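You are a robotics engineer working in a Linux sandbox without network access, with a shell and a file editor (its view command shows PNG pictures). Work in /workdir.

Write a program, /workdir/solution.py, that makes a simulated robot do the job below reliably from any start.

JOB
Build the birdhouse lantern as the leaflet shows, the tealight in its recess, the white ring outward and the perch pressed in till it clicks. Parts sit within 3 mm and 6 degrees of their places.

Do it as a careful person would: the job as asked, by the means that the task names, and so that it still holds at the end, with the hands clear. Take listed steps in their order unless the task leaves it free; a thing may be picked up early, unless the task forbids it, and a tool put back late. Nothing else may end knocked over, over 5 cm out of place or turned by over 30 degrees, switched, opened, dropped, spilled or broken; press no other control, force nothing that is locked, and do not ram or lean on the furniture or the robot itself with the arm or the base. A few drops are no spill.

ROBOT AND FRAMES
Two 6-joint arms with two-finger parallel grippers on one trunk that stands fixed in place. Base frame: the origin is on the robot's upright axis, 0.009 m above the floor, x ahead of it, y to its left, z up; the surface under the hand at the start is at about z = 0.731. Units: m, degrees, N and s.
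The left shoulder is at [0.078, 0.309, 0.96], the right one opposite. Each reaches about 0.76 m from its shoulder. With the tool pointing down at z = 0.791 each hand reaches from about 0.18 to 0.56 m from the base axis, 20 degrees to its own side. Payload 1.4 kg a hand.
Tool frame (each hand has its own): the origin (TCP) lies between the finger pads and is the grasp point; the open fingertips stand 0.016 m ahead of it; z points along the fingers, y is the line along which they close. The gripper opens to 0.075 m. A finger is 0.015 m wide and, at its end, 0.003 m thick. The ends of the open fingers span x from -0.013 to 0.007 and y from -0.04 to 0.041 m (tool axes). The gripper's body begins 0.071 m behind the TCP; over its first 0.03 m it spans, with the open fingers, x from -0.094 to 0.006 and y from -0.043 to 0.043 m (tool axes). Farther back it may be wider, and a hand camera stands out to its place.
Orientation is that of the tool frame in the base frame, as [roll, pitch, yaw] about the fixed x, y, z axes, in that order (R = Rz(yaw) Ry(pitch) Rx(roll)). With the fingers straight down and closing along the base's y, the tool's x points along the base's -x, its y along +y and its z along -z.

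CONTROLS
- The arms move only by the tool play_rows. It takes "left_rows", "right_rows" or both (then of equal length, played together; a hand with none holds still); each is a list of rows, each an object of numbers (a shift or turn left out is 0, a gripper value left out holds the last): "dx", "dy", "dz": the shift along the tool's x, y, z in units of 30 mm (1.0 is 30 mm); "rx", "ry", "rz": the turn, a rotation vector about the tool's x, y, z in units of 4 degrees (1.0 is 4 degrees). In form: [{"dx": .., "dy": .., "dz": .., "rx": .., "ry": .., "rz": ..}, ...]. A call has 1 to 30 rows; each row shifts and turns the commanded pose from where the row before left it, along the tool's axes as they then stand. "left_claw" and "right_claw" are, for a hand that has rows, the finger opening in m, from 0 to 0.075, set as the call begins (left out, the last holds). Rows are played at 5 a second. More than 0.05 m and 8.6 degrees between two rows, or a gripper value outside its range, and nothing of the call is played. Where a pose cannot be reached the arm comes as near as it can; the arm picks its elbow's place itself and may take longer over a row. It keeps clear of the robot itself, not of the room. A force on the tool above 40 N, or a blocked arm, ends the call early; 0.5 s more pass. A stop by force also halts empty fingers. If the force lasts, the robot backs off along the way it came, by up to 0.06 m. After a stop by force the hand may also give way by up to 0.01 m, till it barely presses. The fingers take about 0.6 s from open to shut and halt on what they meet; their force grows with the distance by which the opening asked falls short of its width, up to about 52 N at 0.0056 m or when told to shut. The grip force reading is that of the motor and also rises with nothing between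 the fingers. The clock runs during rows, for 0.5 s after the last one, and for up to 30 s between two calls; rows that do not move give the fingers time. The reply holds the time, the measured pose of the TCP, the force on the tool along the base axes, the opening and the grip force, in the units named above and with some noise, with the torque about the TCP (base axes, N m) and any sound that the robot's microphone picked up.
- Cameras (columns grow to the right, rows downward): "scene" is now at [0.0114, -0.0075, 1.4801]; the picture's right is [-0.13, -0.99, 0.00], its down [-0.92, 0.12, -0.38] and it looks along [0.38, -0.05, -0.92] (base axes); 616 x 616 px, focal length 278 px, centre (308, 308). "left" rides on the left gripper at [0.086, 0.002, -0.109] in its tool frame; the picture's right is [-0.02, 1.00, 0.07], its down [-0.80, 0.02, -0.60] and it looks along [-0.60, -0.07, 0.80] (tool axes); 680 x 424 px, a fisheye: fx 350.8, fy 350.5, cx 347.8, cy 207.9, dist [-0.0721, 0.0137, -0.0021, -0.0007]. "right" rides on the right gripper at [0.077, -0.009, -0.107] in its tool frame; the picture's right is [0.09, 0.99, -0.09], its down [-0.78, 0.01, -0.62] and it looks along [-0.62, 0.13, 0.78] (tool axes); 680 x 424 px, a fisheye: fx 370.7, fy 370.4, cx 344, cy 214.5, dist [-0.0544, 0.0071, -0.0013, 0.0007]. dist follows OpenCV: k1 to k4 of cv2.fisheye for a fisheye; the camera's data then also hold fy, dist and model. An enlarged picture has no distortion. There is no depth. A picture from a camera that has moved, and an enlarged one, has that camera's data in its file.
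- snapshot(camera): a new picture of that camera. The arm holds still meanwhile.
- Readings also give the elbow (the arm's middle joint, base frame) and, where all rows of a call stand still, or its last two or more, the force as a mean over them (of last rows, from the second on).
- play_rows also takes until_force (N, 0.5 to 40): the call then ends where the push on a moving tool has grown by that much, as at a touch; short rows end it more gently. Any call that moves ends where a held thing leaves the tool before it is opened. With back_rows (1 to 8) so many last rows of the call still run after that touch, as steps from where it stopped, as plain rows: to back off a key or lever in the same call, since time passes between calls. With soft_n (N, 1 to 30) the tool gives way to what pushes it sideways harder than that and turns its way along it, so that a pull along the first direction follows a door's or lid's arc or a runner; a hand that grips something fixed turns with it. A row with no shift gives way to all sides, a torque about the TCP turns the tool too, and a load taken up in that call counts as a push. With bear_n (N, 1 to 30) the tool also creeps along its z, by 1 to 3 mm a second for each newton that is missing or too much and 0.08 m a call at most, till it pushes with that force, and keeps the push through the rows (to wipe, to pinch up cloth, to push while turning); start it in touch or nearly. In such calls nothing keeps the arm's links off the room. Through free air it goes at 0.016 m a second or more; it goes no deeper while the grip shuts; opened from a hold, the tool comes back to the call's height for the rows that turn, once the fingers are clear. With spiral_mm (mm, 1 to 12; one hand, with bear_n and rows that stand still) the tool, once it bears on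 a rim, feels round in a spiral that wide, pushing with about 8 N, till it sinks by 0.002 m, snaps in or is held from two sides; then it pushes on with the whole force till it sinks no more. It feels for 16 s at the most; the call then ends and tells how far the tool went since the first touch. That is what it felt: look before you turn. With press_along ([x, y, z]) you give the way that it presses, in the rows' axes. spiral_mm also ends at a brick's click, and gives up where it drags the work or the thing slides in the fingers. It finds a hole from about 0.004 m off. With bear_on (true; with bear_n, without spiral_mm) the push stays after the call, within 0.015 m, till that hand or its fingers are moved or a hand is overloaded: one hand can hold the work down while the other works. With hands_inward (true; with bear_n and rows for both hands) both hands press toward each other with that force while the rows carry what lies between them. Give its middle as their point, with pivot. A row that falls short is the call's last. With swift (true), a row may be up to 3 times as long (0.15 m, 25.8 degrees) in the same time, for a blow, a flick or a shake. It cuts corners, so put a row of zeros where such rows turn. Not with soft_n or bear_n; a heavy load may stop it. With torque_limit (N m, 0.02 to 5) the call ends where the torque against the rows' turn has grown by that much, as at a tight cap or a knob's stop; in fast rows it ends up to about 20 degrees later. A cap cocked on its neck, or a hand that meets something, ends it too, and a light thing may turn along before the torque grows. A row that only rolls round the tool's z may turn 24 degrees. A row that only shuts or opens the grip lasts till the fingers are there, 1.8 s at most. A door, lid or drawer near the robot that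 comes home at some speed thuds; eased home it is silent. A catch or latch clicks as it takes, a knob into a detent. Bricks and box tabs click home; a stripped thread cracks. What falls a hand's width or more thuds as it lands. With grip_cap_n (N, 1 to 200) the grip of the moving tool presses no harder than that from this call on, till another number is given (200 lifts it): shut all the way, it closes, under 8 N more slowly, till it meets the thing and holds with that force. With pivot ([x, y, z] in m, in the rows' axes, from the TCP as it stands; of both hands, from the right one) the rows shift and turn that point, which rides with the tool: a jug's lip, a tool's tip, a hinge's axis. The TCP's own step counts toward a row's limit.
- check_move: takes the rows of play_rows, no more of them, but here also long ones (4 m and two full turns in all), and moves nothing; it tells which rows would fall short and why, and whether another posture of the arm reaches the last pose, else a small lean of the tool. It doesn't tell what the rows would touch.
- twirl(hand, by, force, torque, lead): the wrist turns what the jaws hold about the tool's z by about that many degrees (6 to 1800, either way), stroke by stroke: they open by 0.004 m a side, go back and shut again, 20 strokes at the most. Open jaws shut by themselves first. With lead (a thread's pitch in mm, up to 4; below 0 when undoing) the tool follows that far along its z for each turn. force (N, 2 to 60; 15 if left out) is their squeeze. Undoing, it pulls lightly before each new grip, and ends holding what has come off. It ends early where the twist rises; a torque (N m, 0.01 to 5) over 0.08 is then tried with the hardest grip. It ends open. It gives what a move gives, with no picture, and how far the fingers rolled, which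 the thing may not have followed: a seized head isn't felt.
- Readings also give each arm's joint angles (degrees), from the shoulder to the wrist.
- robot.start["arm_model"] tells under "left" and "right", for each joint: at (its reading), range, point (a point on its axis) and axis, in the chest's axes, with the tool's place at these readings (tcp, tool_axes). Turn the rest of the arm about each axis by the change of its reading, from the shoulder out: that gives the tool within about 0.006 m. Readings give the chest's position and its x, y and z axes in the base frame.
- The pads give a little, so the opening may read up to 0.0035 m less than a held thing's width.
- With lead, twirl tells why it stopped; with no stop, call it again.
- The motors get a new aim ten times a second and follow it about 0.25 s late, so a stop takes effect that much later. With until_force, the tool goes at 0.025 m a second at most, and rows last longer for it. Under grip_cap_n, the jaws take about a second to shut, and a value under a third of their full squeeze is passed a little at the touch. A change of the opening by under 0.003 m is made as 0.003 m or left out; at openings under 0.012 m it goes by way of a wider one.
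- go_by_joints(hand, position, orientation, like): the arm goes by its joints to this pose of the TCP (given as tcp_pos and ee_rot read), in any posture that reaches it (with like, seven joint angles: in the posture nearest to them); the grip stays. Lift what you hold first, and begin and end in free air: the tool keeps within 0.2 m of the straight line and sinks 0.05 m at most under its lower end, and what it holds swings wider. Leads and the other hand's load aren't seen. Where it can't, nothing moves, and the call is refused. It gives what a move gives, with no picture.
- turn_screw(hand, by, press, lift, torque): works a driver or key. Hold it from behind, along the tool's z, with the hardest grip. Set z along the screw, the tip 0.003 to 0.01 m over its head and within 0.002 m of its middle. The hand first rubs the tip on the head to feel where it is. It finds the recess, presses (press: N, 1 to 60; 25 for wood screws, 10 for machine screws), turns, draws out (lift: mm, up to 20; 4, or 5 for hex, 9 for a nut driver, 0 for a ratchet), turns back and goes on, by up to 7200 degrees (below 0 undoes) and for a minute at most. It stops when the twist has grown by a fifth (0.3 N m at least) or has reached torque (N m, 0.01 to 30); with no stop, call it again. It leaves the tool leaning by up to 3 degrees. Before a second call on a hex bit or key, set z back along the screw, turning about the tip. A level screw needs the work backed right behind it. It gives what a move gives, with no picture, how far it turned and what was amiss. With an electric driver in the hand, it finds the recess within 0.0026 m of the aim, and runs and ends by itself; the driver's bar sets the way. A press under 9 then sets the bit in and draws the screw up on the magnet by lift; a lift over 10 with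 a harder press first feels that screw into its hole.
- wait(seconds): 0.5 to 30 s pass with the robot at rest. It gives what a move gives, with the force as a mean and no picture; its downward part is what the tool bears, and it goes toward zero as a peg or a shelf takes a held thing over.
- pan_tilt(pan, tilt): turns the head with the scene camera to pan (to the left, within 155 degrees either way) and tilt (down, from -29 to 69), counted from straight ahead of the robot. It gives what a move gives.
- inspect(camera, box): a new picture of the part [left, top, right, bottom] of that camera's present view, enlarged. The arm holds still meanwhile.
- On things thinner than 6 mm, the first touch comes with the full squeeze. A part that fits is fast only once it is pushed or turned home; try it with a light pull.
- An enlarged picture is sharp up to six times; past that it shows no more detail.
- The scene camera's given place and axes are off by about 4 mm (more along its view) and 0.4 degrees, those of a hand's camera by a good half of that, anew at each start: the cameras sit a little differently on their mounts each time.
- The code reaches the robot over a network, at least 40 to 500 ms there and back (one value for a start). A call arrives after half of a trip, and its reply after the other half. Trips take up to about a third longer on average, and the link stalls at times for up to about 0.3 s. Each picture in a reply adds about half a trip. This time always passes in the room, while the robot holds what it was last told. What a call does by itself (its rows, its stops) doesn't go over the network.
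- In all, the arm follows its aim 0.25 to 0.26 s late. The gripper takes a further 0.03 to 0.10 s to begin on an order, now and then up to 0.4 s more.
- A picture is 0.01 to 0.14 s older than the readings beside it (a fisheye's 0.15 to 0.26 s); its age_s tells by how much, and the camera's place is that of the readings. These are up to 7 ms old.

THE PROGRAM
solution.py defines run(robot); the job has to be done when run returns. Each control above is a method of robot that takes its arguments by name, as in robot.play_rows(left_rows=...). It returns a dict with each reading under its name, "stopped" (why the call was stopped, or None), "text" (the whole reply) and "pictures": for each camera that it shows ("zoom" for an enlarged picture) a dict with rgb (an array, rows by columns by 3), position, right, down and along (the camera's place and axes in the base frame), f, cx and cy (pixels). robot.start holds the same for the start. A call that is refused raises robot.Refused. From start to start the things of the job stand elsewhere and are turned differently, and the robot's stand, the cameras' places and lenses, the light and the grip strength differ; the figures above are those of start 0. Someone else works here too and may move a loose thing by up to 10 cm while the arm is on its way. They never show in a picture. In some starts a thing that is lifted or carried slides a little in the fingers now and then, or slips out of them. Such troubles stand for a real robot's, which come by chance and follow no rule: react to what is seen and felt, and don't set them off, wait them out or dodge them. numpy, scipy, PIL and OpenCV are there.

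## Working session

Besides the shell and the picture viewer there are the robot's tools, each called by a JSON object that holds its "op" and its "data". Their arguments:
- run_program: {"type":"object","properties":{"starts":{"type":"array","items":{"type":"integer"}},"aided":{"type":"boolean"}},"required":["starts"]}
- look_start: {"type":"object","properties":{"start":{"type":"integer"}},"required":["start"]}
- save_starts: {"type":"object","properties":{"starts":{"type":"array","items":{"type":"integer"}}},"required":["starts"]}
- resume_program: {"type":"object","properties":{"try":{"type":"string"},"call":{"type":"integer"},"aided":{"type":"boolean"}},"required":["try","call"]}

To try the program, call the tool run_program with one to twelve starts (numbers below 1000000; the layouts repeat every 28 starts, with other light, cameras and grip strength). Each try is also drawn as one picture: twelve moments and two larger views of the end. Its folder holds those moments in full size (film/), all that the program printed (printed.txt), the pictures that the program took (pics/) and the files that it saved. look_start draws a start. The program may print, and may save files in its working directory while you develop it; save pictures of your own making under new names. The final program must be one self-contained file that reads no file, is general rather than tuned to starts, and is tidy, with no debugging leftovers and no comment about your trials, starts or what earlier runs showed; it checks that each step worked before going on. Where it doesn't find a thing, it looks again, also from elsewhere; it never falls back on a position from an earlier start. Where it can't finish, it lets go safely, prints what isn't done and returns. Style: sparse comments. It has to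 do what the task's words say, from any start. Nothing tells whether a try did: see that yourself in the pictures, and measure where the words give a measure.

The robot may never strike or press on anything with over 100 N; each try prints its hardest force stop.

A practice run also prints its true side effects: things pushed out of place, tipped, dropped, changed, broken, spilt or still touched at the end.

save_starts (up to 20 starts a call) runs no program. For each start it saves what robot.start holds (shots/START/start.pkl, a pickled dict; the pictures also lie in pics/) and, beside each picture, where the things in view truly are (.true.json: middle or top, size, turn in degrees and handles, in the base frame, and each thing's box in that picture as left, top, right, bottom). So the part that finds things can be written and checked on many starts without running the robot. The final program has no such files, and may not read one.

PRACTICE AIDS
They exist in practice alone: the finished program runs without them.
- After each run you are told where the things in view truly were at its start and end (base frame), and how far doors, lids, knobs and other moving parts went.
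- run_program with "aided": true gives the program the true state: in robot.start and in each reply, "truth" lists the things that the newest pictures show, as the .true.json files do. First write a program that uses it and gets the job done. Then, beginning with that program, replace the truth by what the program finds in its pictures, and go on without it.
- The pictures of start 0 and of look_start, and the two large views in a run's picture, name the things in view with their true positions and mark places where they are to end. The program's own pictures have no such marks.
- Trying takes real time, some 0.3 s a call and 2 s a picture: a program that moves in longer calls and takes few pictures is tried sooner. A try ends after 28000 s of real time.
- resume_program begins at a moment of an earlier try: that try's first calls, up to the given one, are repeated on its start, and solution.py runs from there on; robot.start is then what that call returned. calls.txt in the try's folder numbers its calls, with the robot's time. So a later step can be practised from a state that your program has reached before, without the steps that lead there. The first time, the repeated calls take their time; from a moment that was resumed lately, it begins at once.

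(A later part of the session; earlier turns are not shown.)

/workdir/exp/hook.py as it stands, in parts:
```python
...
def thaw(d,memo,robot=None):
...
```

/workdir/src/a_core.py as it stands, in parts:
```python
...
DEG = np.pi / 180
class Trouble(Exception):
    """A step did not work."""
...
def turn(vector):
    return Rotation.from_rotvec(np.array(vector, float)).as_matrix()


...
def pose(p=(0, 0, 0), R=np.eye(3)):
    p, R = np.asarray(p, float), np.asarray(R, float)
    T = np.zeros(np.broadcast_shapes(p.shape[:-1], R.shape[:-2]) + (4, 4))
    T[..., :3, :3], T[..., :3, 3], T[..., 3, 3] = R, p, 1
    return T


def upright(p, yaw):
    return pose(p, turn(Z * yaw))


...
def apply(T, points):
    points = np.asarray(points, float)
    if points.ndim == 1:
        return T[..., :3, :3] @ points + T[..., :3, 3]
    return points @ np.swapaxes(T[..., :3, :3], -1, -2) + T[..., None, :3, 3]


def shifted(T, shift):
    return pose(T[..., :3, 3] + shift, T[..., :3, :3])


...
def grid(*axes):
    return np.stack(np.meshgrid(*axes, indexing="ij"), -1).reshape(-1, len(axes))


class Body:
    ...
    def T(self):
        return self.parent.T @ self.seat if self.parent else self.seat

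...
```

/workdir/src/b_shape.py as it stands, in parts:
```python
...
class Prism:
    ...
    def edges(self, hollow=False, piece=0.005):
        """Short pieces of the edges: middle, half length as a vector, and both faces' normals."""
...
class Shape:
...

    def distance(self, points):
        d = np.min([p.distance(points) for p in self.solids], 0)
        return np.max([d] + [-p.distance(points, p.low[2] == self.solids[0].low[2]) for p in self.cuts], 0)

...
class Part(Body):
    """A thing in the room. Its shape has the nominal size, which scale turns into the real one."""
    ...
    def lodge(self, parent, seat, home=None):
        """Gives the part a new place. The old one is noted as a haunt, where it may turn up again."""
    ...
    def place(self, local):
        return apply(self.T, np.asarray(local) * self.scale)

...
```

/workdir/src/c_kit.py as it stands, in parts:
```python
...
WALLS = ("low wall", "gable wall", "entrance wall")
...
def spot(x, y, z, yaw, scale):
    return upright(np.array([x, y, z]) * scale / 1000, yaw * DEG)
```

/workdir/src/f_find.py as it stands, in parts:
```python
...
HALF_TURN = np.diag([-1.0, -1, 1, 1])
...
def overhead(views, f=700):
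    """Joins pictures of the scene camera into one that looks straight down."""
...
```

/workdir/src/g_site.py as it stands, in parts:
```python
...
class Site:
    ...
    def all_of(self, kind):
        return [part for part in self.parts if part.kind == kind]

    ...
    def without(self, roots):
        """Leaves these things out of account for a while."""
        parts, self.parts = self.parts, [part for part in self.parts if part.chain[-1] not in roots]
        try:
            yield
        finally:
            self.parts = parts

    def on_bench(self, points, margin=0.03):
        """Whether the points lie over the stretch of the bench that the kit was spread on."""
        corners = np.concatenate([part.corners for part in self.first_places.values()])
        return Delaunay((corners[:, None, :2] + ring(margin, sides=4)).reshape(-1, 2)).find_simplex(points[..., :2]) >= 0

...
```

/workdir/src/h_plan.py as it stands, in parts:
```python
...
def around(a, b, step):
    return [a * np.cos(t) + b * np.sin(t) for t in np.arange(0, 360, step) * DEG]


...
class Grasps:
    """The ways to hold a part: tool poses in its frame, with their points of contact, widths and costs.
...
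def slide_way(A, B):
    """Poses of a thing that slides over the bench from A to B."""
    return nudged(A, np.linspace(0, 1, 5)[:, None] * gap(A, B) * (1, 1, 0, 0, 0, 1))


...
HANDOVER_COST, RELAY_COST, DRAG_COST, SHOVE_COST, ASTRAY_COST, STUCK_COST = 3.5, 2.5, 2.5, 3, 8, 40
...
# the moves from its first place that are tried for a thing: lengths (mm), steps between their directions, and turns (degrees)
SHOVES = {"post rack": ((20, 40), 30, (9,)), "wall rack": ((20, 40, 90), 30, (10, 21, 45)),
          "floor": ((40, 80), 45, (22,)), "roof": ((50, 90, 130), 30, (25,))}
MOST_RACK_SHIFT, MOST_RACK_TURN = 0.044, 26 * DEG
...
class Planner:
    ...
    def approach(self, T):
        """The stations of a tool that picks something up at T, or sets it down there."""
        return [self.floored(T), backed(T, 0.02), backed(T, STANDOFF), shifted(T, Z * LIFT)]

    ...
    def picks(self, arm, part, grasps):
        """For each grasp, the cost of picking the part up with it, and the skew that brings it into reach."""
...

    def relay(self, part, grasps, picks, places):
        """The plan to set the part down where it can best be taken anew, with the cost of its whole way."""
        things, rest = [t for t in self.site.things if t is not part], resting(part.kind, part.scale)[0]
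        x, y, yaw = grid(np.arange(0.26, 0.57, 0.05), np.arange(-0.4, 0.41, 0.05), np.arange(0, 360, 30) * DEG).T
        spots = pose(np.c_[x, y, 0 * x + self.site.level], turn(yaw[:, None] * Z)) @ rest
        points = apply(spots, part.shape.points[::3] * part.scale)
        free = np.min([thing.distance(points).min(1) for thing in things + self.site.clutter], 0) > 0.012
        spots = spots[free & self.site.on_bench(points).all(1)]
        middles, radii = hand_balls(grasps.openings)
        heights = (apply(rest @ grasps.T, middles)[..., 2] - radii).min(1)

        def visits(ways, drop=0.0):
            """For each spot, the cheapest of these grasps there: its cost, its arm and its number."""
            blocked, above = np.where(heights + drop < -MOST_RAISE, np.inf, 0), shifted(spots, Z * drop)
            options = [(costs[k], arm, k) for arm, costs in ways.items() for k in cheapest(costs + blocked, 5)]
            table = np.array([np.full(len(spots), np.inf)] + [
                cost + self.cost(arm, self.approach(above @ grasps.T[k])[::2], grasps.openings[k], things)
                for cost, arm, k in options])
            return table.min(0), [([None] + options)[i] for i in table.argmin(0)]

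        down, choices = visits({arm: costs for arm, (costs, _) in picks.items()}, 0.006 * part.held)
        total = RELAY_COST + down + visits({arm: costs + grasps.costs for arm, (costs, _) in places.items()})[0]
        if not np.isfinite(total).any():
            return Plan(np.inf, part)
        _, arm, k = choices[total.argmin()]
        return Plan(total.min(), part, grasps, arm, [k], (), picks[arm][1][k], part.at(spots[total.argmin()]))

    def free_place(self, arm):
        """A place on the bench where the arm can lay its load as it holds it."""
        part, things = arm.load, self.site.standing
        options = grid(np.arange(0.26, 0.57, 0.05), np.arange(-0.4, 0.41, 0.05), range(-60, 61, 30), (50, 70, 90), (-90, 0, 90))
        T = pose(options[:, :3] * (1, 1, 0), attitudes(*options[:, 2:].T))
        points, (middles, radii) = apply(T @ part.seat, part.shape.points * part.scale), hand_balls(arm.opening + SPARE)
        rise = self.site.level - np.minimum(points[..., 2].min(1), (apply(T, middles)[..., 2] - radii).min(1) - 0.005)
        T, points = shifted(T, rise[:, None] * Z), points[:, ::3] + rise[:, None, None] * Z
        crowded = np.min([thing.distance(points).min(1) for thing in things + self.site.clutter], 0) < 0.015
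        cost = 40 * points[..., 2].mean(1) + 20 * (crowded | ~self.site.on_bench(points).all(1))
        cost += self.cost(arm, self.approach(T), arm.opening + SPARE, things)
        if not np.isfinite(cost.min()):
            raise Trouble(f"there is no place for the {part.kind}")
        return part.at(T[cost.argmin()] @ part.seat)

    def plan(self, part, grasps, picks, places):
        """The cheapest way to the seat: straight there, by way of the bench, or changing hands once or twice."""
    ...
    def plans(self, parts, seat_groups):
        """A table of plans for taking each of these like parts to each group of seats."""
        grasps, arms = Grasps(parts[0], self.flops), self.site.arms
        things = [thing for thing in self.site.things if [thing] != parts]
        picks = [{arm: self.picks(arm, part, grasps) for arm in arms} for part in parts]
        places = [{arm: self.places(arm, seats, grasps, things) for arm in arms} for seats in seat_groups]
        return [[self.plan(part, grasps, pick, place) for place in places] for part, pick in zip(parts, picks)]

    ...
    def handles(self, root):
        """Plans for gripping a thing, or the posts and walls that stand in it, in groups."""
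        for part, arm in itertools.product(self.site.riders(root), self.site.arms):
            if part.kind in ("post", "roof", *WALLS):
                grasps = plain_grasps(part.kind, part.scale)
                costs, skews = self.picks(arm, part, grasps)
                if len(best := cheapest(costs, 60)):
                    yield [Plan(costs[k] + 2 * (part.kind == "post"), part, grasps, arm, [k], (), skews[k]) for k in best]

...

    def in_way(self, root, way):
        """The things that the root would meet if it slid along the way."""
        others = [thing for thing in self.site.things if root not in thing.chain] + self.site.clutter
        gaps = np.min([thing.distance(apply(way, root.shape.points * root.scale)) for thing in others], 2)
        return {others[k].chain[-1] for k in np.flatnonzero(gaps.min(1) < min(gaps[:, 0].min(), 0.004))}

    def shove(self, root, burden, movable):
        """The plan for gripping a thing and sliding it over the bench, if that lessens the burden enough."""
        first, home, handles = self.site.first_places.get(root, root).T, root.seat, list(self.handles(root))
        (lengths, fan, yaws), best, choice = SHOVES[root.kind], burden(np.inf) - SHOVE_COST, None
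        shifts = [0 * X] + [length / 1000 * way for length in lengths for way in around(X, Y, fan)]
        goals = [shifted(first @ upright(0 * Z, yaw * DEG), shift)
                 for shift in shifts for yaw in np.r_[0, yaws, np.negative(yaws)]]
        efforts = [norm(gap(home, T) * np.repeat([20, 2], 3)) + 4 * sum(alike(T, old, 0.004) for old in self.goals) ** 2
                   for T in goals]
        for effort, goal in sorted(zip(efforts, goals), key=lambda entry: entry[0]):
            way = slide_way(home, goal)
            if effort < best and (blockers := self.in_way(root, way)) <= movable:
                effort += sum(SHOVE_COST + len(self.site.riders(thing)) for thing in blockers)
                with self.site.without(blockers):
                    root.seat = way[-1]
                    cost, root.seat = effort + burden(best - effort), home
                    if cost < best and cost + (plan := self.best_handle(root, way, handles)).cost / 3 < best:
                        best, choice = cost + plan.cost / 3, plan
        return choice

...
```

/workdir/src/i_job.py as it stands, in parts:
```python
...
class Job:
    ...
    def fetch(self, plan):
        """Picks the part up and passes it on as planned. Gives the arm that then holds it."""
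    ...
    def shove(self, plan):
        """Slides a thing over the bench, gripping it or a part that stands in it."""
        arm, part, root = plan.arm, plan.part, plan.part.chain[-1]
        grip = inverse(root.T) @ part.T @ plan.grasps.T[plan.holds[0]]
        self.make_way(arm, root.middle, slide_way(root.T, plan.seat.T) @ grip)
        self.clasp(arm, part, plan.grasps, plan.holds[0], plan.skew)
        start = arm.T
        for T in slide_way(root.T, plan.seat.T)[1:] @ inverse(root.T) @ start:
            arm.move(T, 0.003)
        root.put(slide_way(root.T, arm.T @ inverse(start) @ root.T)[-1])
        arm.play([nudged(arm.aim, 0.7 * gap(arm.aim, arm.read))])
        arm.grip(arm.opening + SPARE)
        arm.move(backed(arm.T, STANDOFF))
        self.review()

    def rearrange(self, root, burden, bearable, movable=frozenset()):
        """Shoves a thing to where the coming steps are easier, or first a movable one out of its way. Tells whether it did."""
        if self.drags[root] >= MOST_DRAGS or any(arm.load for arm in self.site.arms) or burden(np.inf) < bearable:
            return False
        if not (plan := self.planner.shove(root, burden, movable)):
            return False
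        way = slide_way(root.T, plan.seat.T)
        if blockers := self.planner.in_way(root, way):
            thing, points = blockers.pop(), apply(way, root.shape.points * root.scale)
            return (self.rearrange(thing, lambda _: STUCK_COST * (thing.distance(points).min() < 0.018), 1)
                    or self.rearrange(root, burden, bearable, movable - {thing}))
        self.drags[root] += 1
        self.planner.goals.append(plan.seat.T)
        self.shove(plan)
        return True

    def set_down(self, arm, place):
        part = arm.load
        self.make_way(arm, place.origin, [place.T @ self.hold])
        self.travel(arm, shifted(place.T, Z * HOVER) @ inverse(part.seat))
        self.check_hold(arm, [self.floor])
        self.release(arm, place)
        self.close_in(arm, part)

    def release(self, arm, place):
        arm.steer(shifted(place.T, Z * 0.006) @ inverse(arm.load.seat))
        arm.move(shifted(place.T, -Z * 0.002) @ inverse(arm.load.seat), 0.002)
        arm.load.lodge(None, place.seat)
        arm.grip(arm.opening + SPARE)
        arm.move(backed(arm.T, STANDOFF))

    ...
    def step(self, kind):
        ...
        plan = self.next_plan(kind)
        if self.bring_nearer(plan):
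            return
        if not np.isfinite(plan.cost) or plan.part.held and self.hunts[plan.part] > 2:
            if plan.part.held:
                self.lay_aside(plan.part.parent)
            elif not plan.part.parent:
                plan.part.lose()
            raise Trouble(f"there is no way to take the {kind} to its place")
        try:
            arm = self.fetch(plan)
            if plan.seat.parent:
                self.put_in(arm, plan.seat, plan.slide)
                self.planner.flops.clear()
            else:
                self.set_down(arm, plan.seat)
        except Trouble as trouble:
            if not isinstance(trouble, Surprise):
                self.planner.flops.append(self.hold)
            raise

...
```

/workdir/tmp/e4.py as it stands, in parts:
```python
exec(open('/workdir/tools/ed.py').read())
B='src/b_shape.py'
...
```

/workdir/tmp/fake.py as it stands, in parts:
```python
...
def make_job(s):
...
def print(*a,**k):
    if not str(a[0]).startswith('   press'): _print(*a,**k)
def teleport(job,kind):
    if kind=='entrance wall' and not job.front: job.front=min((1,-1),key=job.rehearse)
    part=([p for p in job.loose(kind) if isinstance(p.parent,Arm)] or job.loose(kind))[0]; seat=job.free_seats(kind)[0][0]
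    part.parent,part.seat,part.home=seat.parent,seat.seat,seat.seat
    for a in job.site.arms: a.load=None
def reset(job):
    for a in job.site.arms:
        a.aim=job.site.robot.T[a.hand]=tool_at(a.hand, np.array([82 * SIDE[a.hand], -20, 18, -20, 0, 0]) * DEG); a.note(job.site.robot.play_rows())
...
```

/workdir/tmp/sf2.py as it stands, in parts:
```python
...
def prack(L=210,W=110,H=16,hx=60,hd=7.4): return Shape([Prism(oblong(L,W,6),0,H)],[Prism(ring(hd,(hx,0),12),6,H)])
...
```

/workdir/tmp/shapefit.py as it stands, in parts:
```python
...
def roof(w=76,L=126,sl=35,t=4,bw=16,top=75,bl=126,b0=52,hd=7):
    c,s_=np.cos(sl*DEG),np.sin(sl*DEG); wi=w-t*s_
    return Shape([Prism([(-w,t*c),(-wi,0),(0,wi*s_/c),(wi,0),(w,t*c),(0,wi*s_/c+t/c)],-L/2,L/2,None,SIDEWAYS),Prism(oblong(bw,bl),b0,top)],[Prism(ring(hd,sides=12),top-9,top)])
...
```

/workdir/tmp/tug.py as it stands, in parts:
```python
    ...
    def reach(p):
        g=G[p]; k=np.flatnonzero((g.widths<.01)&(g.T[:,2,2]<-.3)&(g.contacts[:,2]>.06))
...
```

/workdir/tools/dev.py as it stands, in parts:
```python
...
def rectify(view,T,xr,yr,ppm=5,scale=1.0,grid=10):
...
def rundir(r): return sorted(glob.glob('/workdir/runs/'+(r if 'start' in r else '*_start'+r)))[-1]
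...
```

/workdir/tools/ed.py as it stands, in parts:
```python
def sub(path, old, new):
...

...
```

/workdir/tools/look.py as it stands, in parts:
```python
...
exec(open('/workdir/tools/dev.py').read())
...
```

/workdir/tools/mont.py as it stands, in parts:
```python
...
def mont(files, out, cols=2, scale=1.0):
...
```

View /workdir/tmp/a.png

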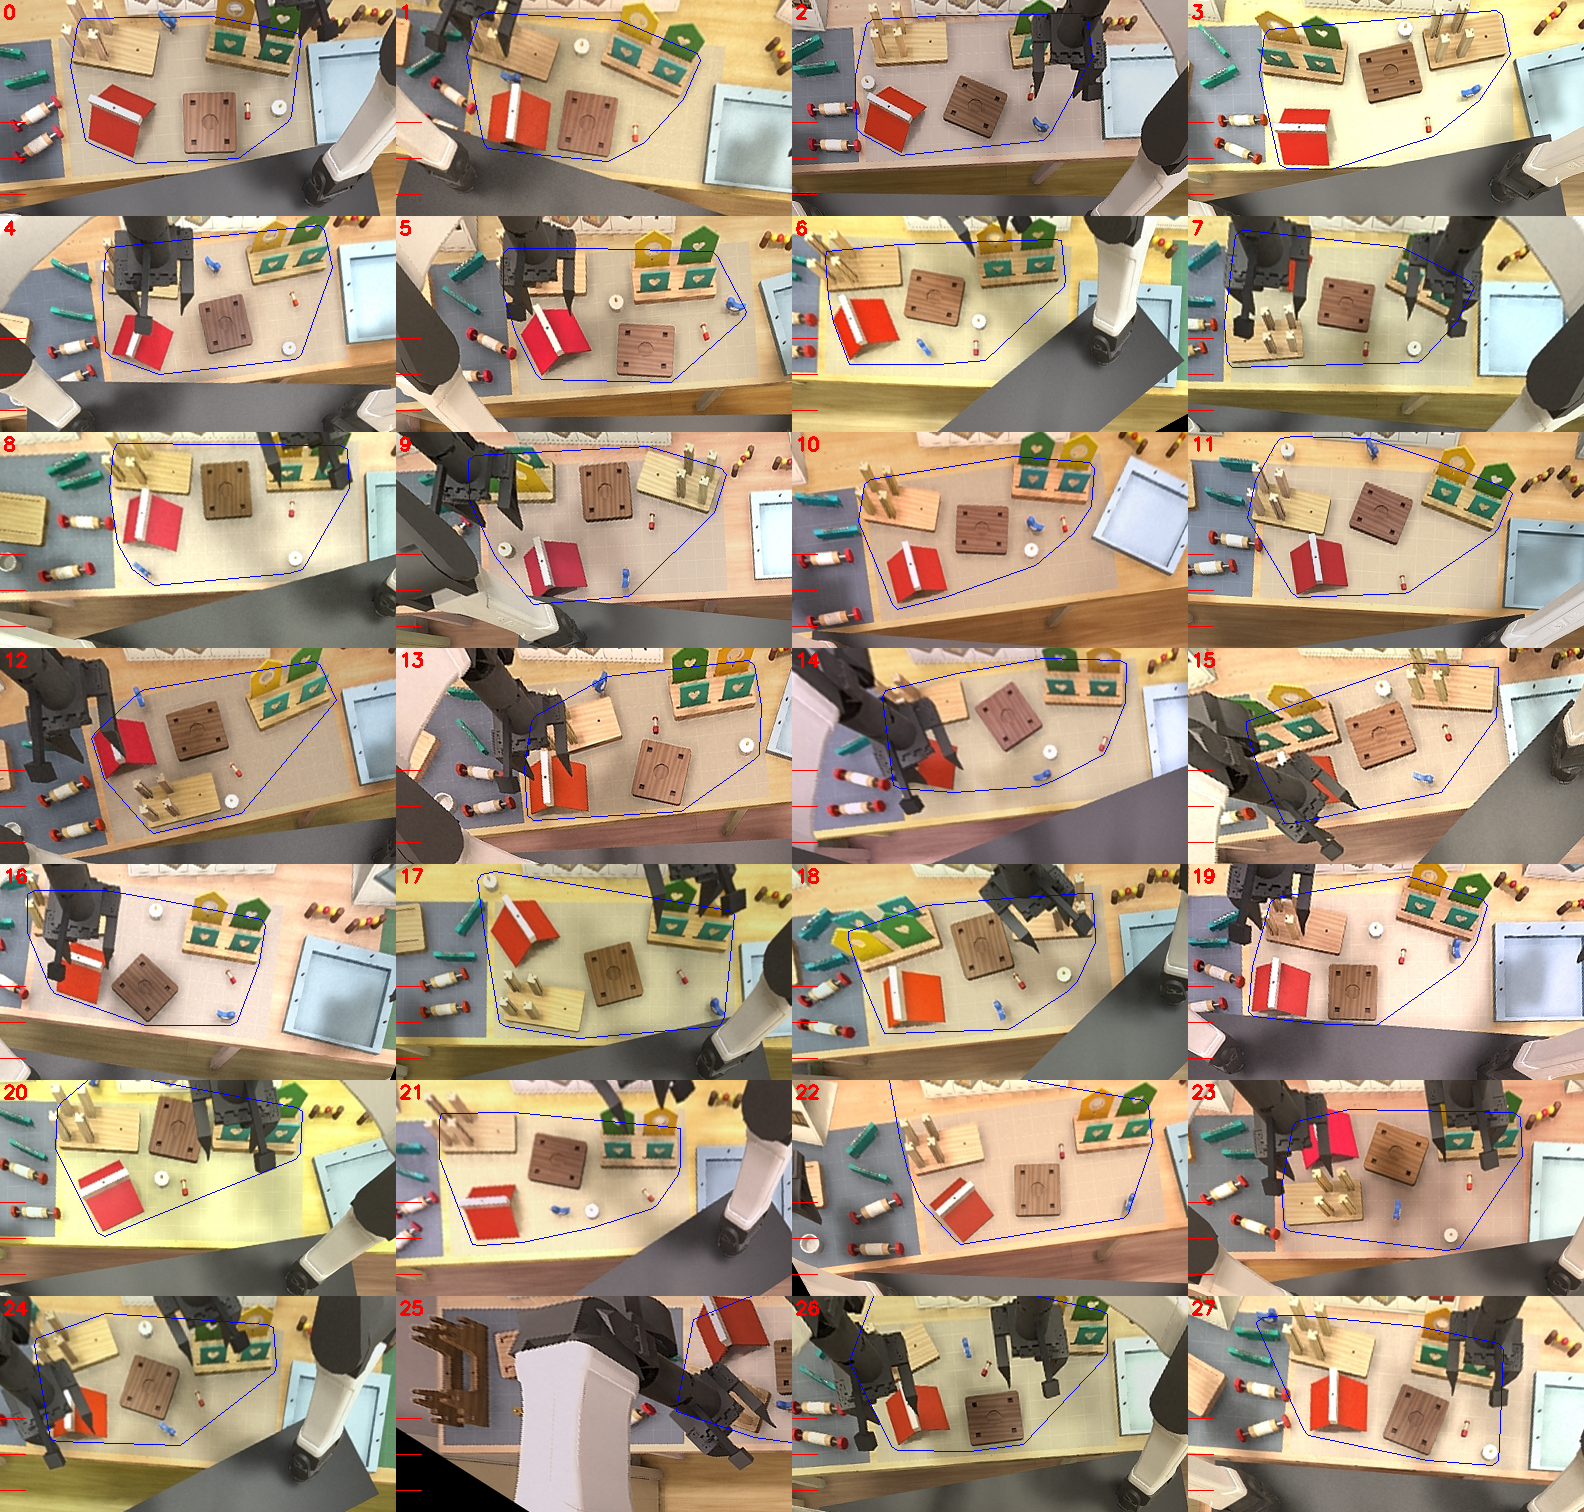

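```bash
cd /workdir && cp -r src old/src_v10 && cat tools/ed.py && python - <<'E'
exec(open('/workdir/tools/ed.py').read())
B='/workdir/src/b_shape.py'
sub(B,'''    def distance(self, points):
        d = np.min([p.distance(points) for p in self.solids], 0)''','''    @functools.cached_property
    def bulk(self):
        """Points on the edges and throughout the space between them."""
        lattice = grid(*(np.arange(low + 0.002, high, 0.018) for low, high in zip(self.low, self.high)))
        return np.r_[self.points, lattice[Delaunay(self.edges[:, 0]).find_simplex(lattice) >= 0]]

    def distance(self, points):
        d = np.min([p.distance(points) for p in self.solids], 0)''')
sub(P,'''    def relay(self, part, grasps, picks, places):''','''    def roomy(self, part, poses):
        """For each pose, whether the part would lie over the bench and clear of all else."""
        points = apply(poses, part.shape.bulk * part.scale)
        free = self.site.on_bench(points[:, ::5]).all(1)
        for thing in self.site.things + self.site.clutter:
            if thing is not part:
                free[free] = thing.distance(points[free]).min(1) > 0.013
        return free

    def relay(self, part, grasps, picks, places):''')
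sub(P,'''        points = apply(spots, part.shape.points[::3] * part.scale)
        free = np.min([thing.distance(points).min(1) for thing in things + self.site.clutter], 0) > 0.012
        spots = spots[free & self.site.on_bench(points).all(1)]
''','''        spots = spots[self.roomy(part, spots)]
''')
sub(P,'''        T, points = shifted(T, rise[:, None] * Z), points[:, ::3] + rise[:, None, None] * Z
        crowded = np.min([thing.distance(points).min(1) for thing in things + self.site.clutter], 0) < 0.015
        cost = 40 * points[..., 2].mean(1) + 20 * (crowded | ~self.site.on_bench(points).all(1))
''','''        T = shifted(T, rise[:, None] * Z)
        cost = 40 * (points[..., 2].mean(1) + rise) + 20 * ~self.roomy(part, T @ part.seat)
''')
sub(P,'''    def in_way(self, root, way):''','''    def stands_firm(self, root, T):
        """Whether the thing would have support to every side of its middle at T."""
        feet = apply(T, root.shape.edges[root.shape.edges[:, 0, 2] < 0.001, 0] * root.scale)
        feet = feet[self.site.on_bench(feet, 0.02)] - T[:3, 3]
        return np.inner(feet, around(X, Y, 20)).max(0, initial=0).min() > 0.02

    def in_way(self, root, way):''')
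sub(P,'''        gaps = np.min([thing.distance(apply(way, root.shape.points * root.scale)) for thing in others], 2)''','''        gaps = np.min([thing.distance(apply(way, root.shape.bulk * root.scale)) for thing in others], 2)''')
sub(P,'''            if effort < best and (blockers := self.in_way(root, way)) <= movable:''','''            if effort < best and self.stands_firm(root, goal) and (blockers := self.in_way(root, way)) <= movable:''')
E
(python tmp/fake.py 15 all > tmp/o1 2>&1 & python tmp/fake.py 18 all > tmp/o2 2>&1; wait); cat tmp/o1 tmp/o2
python - <<'E'
exec(open('/workdir/tools/dev.py').read())
ims=[]
for r in ('063_start239','063_start242'):
    f=sorted(glob.glob(rundir(r)+'/job*.pkl'))[1]; job,_=thaw(pickle.load(open(f,'rb')),{}); s=job.site
    v=overhead(s.first_survey.views); T=pose(Z*s.level,turn(-Z*np.pi/2))
    ims.append(rectify(v,T,(-650,350),(200,900),0.8,grid=100))
mont(ims,'/workdir/tmp/a.png',2)
E
```

```text
def sub(path, old, new):
    path='/workdir/'+path if not path.startswith('/') else path
    s=open(path).read(); assert s.count(old)==1, (path, old[:80], s.count(old)); open(path,'w').write(s.replace(old,new))

def cut(path,a,b,new):
    s=open('/workdir/'+path).read(); assert s.count(a)==1,(a,s.count(a)); i=s.index(a); j=s.index(b,i); open('/workdir/'+path,'w').write(s[:i]+new+s[j:])
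J='src/i_job.py'; P='src/h_plan.py'; S='src/g_site.py'; F='src/f_find.py'; R='src/e_robot.py'
15 te:r0.3(20,20 sl1) po:r0.0(10,10) po:r0.0(20,20) po:r0.1(30,30) po:r0.2(50,50) SHOVE(floo by pos l2.0: -80 0 22) SHOVE(wall by ent r2.3: -45 -78 -21) lo:r1.1(30,30) lo:r3.1(60,60 sl10) ga:r8.4(70,70 sk15/6) SHOVE(wall by ent r0.1: -20 -35 -10) en:r>>7.8(60,40) pe:r_6.1(0,0) pe:r2.9(0,0) ro:l0.3(40,40 sl2) bi:l>6.7(-30,50 sl1) tightl-1 475s
18 te:r0.2(20,20 sl1) po:r0.0(10,10) po:r0.1(30,30) po:r0.1(30,30) po:r0.2(50,50) lo:r7.1(70,70 sk0/6 sl30) <<THERE IS NO WAY TO TAKE THE LOW WALL TO ITS PLACE>> SHOVE(floo by low r0.0: -28 28 22) en:l9.7(60,60 sk-25/-6) ga:l1.9(40,40 sk0/-6) pe:r2.6(40,40) ro:l0.9(50,50 sl2) bi:r0.3(30,30 sl1) 479s
```

View /workdir/tmp/a.png

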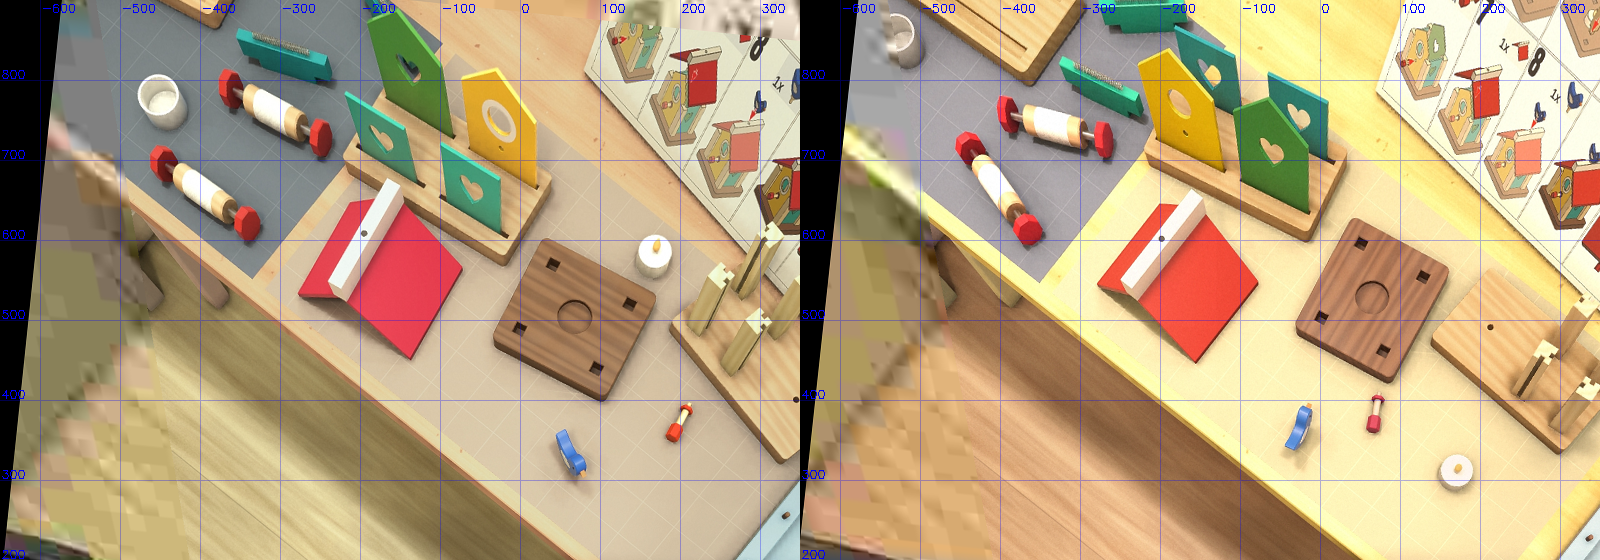

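```bash
cd /workdir && cat > tmp/spots.py <<'E'
import sys; A=sys.argv[1:]; sys.argv=sys.argv[:1]; __name__='x'
exec(open('/workdir/tmp/fake.py').read())
for s in (15,18):
    job=make_job(s); site=job.site; pl=job.planner; reset(job)
    for k in ('tealight','post','post','post','post'): teleport(job,k)
    (roof,),(rack,),(prack,)=site.all_of('roof'),site.all_of('wall rack'),site.all_of('post rack')
    way=slide_way(rack.T,shifted(rack.T@upright(0*Z,-45*DEG),np.array([-.078,.045,0])))
    x,y,yaw=grid(np.arange(0.2,0.7,0.025),np.arange(-0.4,0.41,0.025),np.arange(0,180,15)*DEG).T
    spots=pose(np.c_[x,y,0*x+site.level],turn(yaw[:,None]*Z)); pts=apply(spots,roof.shape.bulk*roof.scale); free=site.on_bench(spots[:,:3,3],0.001)
    for t in [*site.things,*site.clutter,*map(rack.at,way)]:
        if t is not roof: free[free]=t.distance(pts[free]).min(1)>0.013
    spots=[T for T in spots[free] if pl.stands_firm(roof,T)]
    g=Grasps(roof); pk={a:pl.picks(a,roof,g)[0] for a in site.arms}; print(s,len(roof.shape.bulk),'roof',roof.origin,[c.min().round(1) for c in pk.values()],len(spots))
    things=[t for t in site.things if t is not roof]
    for T in spots+[prack.T@spot(0,0,16,0,roof.scale)]:
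        c=[min((pk[a]+pl.cost(a,pl.approach(U@g.T),g.openings,things)).min() for U in (T,T@HALF_TURN)).round(1) for a in site.arms]
        print('  ',(T[:2,3]*1000).round(),round(np.arctan2(T[1,0],T[0,0])/DEG),*c)
E
python tmp/spots.py
```

```text
15 402 roof [0.553 0.17  0.744] [np.float64(0.0), np.float64(inf)] 1
   [375.  25.] 60 0.0 inf
   [ 447. -304.] -140 4.6 inf
18 402 roof [0.548 0.181 0.733] [np.float64(0.0), np.float64(inf)] 1
   [ 325. -150.] 135 2.6 inf
   [ 447. -253.] 50 2.6 inf
```

```bash
cd /workdir && python - <<'E'
exec(open('/workdir/tools/ed.py').read())
sub(P,'''root.shape.bulk * root.scale)) for thing in others], 2)''','''root.shape.points * root.scale)) for thing in others], 2)''')
sub(P,'''SHOVES = {"post rack": ((20, 40), 30, (9,)), "wall rack": ((20, 40, 90), 30, (10, 21, 45)),
          "floor": ((40, 80), 45, (22,)), "roof": ((50, 90, 130), 30, (25,))}''','''SHOVES = {"post rack": ((20, 40), 30, (9,)), "wall rack": ((20, 40, 90), 30, (10, 21, 45)), "floor": ((40, 80), 45, (22,))}''')
sub(P,'''        """Plans for gripping a thing, or the posts and walls that stand in it, in groups."""''','''        """Plans for gripping the posts and walls that stand in a thing, in groups."""''')
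sub(P,'''            if part.kind in ("post", "roof", *WALLS):''','''            if part.kind in ("post", *WALLS):''')
sub(P,'''        """The plan for gripping a thing and sliding it over the bench, if that lessens the burden enough."""''','''        """The plan for sliding a rack or the floor over the bench, if that lessens the burden enough."""''')
sub(J,'''        """Slides a thing over the bench, gripping it or a part that stands in it."""''','''        """Slides a thing over the bench, gripping a part that stands in it."""''')
sub(J,'''            return (self.rearrange(thing, lambda _: STUCK_COST * (thing.distance(points).min() < 0.018), 1)
                    or self.rearrange(root, burden, bearable, movable - {thing}))
''','''            moved = (self.shelve(thing) if thing.kind == "roof"
                     else self.rearrange(thing, lambda _: STUCK_COST * (thing.distance(points).min() < 0.018), 1))
            return moved or self.rearrange(root, burden, bearable, movable - {thing})
''')
sub(J,'''    def set_down(self, arm, place):''','''    def shelve(self, roof):
        """Lays the roof on the post rack, if that is empty and in reach. Tells whether it did."""
        (rack,) = self.site.all_of("post rack")
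        seats = [Part("roof", spot(x, y, 16, yaw, rack.scale), rack.scale, rack)
                 for x, y, yaw in grid((0, -15, 15), (0, -15, 15), (0, 180))]
        with self.site.without({rack}):
            seats = list(itertools.compress(seats, self.planner.roomy(roof, np.array([seat.T for seat in seats]))))
        if possible := seats and np.isfinite((plan := self.planner.plans([roof], [seats])[0][0]).cost):
            self.carry_out(plan)
        return bool(possible)

    def set_down(self, arm, place):''')
sub(J,'''        arm.load.lodge(None, place.seat)''','''        arm.load.lodge(place.parent, place.seat)''')
sub(J,'''            raise Trouble(f"there is no way to take the {kind} to its place")
        try:
            arm = self.fetch(plan)
            if plan.seat.parent:''','''            raise Trouble(f"there is no way to take the {kind} to its place")
        self.carry_out(plan)

    def carry_out(self, plan):
        try:
            arm = self.fetch(plan)
            if self.floor in plan.seat.chain:''')
E
(python tmp/fake.py 15 all > tmp/o1 2>&1 & python tmp/fake.py 18 all > tmp/o2 2>&1; wait); cat tmp/o1 tmp/o2; grep -vE "miss " runs/063_start230/log.txt | sed -n 28,90p | cut -c1-210
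```

```text
15 te:r0.3(20,20 sl1) po:r0.0(10,10) po:r0.0(20,20) po:r0.1(30,30) po:r0.2(50,50) ro:l2.8(60,60 sl2) SHOVE(wall by ent r5.4: -78 45 -10) lo:l1.7(50,50 sl10) lo:l0.3(50,50) ga:l>10.8(50,40 sk-10/6) SHOVE(wall by ent r4.1: 0 -20 -10) en:r3.4(60,60) pe:l4.1(40,40) ro:r0.3(40,40 sl2) bi:r1.8(30,30 sl1) 241s
18 te:r0.2(20,20 sl1) po:r0.0(10,10) po:r0.1(30,30) po:r0.1(30,30) po:r0.2(50,50) ro:l0.8(50,50 sl2) SHOVE(wall by gab r8.9: -78 45 -45) lo:r2.1(50,50 sl10) lo:l>7.4(50,40 sl20) en:l2.8(40,40) SHOVE(wall by gab r3.2: 0 0 -21) ga:r3.5(60,60 sk5/0) pe:r4.4(40,40) tightl-3 ro:r0.3(40,40 sl2) bi:r1.9(40,40 sl1) 237s
 L18 c131 slr flo98 tea83 pos*94 l[1.4 1.7 0.6 | 0.1 -0.1 0.2] pos*[-0.1 -0.2 -0.0 | -0.1 -0.0 -0.0]
  !c135 stopped in row 7 (left hand): the force on the tool changed by as much as was asked; the commanded pose now lies on the row's line, as far along as the tool got
 L19 c139 lr flo93 tea76 pos*95 pos*[0.2 0.4 0.3 | -0.2 0.2 0.2]
 L20 c146 slr flo98 tea86 pos*95 l[-1.3 -1.5 -0.4 | -0.1 0.1 -0.3] pos*[-0.1 -0.0 0.1 | 0.1 -0.2 -0.0]
 L21 c155 lr flo93 tea79 pos*95 pos*[0.1 0.3 -0.4 | -0.2 0.0 -0.0]
 L22 c158 lr flo93 tea78 pos*94 pos*[-0.1 -0.2 0.0 | 0.2 -0.0 0.3]
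 L23 c162 lr flo93 pos97 tea79 pos[0.4 0.3 0.3 | 0.1 -0.1 -0.1]
PLAN c162 t344 cpu67 post 2.4 right [[0.0, 0.0, 54.0]] pitch 60 60 skew 0/0 slide 0 [-49. -41.] 
 L24 c168 sr posR97 pos98 pos98 pos85 l[-1.2 -0.5 1.1 | 0.0 -0.0 0.0] r[-2.8 5.4 5.7 | 0.1 -0.6 0.6] posR[-1.0 -0.0 1.7 | 0.0 -0.0 -0.2] pos[0.2 -0.2 0.2 | -0.2 -0.1 1.0]
 L25 c170 r pos95
  grip c174 19.0 mm 51.6 N
 L26 c176 r pos*89 pos*[3.7 -0.2 -8.3 | -1.6 3.5 -1.5]
 L27 c180 slr flo96 pos91 tea78 pos*89 l[-1.7 -3.2 0.4 | -0.7 0.7 0.2] r[2.9 -5.3 1.8 | -0.7 -0.9 -0.6] pos*[-0.9 -0.0 1.3 | 0.7 -2.2 0.7]
 L28 c185 slr flo95 pos93 tea72 pos*87 pos*[0.2 -0.2 -0.1 | 0.1 -0.3 0.1]
 L29 c194 lr flo82 pos93 tea70 pos*84 pos*[-0.4 0.2 0.1 | -0.1 -0.4 -0.1]
 L30 c197 lr flo88 pos92 tea68 pos*87 pos*[0.3 -0.1 -0.0 | -0.0 0.2 0.0]
 L31 c201 lr flo93 pos93 pos91 tea64 r[0.6 -1.1 -1.3 | -0.0 0.2 -0.1] pos[0.5 -0.2 0.2 | 0.4 -0.0 0.3]
PLAN c201 t403 cpu71 post 2.5 left [[0.0, 0.0, 68.0]] pitch 50 50 skew 0/0 slide 0 [ 48. -41.] 
 L32 c206 sl posR37 pos75 pos54 l[-1.8 -10.0 5.3 | -0.4 -0.9 -3.0] posR[-0.1 -1.9 0.8 | -0.0 0.0 0.7] pos[3.3 -1.1 -0.2 | 0.6 -0.2 -3.7]
 L33 c208 l pos79
  grip c210 17.0 mm 50.8 N
 L34 c212 l pos*99 pos*[13.5 0.4 -23.9 | 0.5 0.9 0.6]
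Setback: the post does not sit in the hand as planned
PLAN c212 t420 cpu72 post 1.5 left [[-26.0, -0.0, 60.0]] pitch 51 51 skew 0/0 slide 0 [ 48. -41.] 
 L35 c216 slr flo98 pos96 pos95 tea87 pos*93 l[6.2 7.1 -3.8 | 1.0 -0.3 2.1] r[5.4 3.3 2.8 | 0.5 -1.0 0.1] flo[1.0 -0.9 -1.7 | 0.0 -0.0 0.3] pos*[0.3 -0.2 0.5 | -0.8 -0.7 -0.9]
 L36 c222 slr flo98 pos97 pos97 tea86 pos*98 l[1.1 1.7 -0.2 | 0.2 0.0 0.3] pos*[0.6 -0.2 -0.1 | 0.3 0.1 0.1]
  !c229 stopped in row 8 (left hand): the force on the tool changed by as much as was asked; the commanded pose now lies on the row's line, as far along as the tool got
 L37 c233 lr flo81 pos96 pos93 tea71 pos*91 l[-1.0 -1.7 0.7 | -0.5 0.2 -0.4] pos*[-0.3 -0.5 -0.3 | 0.1 -0.1 -0.3]
 L38 c236 lr flo88 pos96 pos96 tea73 pos*83 pos*[-0.8 -0.1 0.1 | 0.1 0.1 -0.1]
 L39 c240 lr flo90 pos97 pos97 pos95 tea67 l[-2.0 -1.4 -1.1 | -0.2 0.6 -0.2] pos[0.3 -0.6 0.2 | 0.2 -0.2 -0.4]
PLAN c240 t461 cpu75 post 3.2 left [[0.0, 0.0, 68.0]] pitch 50 50 skew 5/0 slide 0 [-48.  41.] 
  view dropped scene
  view dropped left
 L40 c245 sl  pos[0.0 0.0 0.0 | 0.0 0.0 0.0]
Setback: the post is not where it was
HUNT c255 post / 43 94 None [593. 118. 770.] lean 91 askew 21s
PLAN c255 t523 cpu99 post 14.3 left [[0.0, 0.0, 68.0], [0.0, 0.0, 12.0], [0.0, 0.0, 68.0]] pitch 21 20 skew -15/0 slide 0 [-48.  41.] 
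  !c258 left hand out of reach, : row 1 (row 1: the arm can't take that pose from this posture; short by 0.0 m and 3.0 degrees)
 L41 c260 sl pos57 pos[-1.9 -8.3 0.9 | 0.5 2.8 -2.0]
 L42 c262 l pos49 l[-0.7 -1.6 -0.2 | -0.3 0.1 -0.2] pos[0.4 1.2 0.9 | -0.5 0.2 0.1]
  !c264 stopped in row 2 (left hand): the force on the tool passed its limit at 42 N (the readings are from after the stop); the commanded pose is now the measured one
Setback: the left hand met something
PLAN c273 t571 cpu104 post 9.5 left [[0.0, 0.0, 54.0], [0.0, 0.0, 12.0], [0.0, 0.0, 68.0]] pitch 18 20 skew 0/0 slide 0 [-48.  41.] 
 L43 c279 sl pos55 pos[-21.9 3.1 -17.2 | -1.9 1.5 -16.0]
Setback: the post has shifted
Setback: there is no way to take the post to its place
HUNT c291 post / 41 15 56 60 60 56 / 23 17 70 63 62 / 17 10 75 None [515. 200. 757.] lean 90  86s
Setback: there is no way to take the post to its place
HUNT c316 post / 39 17 50 58 60 74 57 / 22 18 69 70 65 / 27 12 72 70 79 61 57 / 0 7 37 59 64 60 / 1 12 58 83 / 27 0 0 55 74 44 / 34 0 15 68 69 59 70 / 0 0 0 73 66 / 0 0 0 72 79 / 0 41 4 65 77 85 None [ 341. -34
PLAN c316 t1359 cpu471 post 0.4 right [[0.0, 0.0, 68.0]] pitch 14 -10 skew 0/0 slide 0 [-48.  41.] 
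Setback: the post faces another way
PLAN c320 t1382 cpu472 post 0.4 right [[0.0, 0.0, 68.0]] pitch 24 0 skew 0/0 slide 0 [-48.  41.] 
 L45 c324 sr pos41 pos[0.0 0.0 0.0 | 0.0 0.0 0.0]
Setback: the post is not where it was
HUNT c355 post / 38 15 49 27 59 57 49 62 54 / 22 14 69 0 72 69 62 / 20 9 72 0 78 62 77 71 / 0 9 35 25 59 62 60 / 0 9 61 44 70 / 19 0 0 0 63 51 70 / 33 0 15 0 73 57 75 65 / 0 0 0 40 70 67 82 / 0 0 0 38 71 69 86 
Setback: there is no way to take the post to its place
TROUBLE there is no way to take the post to its place
UNDONE ['post', 'low wall', 'entrance wall', 'gable wall', 'perch', 'roof', 'bird']
END calls 357 scale 0.969 level 0.7468
```

```bash
cd /workdir && python tools/look.py 063_start230 24 26 32 33 40 41 full
```

```text
24 posR97 pos98 pos99 pos85
    s posR 97/100/821 pos 99/100/618 pos 99/100/467
    r posR 99/100/93 pos 98/100/188 pos 100/100/463 pos 86/100/160
26 pos*89
    r pos* 90/100/549
32 posR38 pos75 pos54
    s posR 37/100/956 pos 28/100/526 pos 39/100/290
    l posR 11/100/105 pos 76/100/477 pos 55/100/464
33 pos78
    l pos 79/100/493
40 
    s posR 24/100/833 pos 16/100/159
    l posR 12/100/224 pos 10/100/223
41 pos55
    s pos 41/100/254
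    l pos 61/100/275
```

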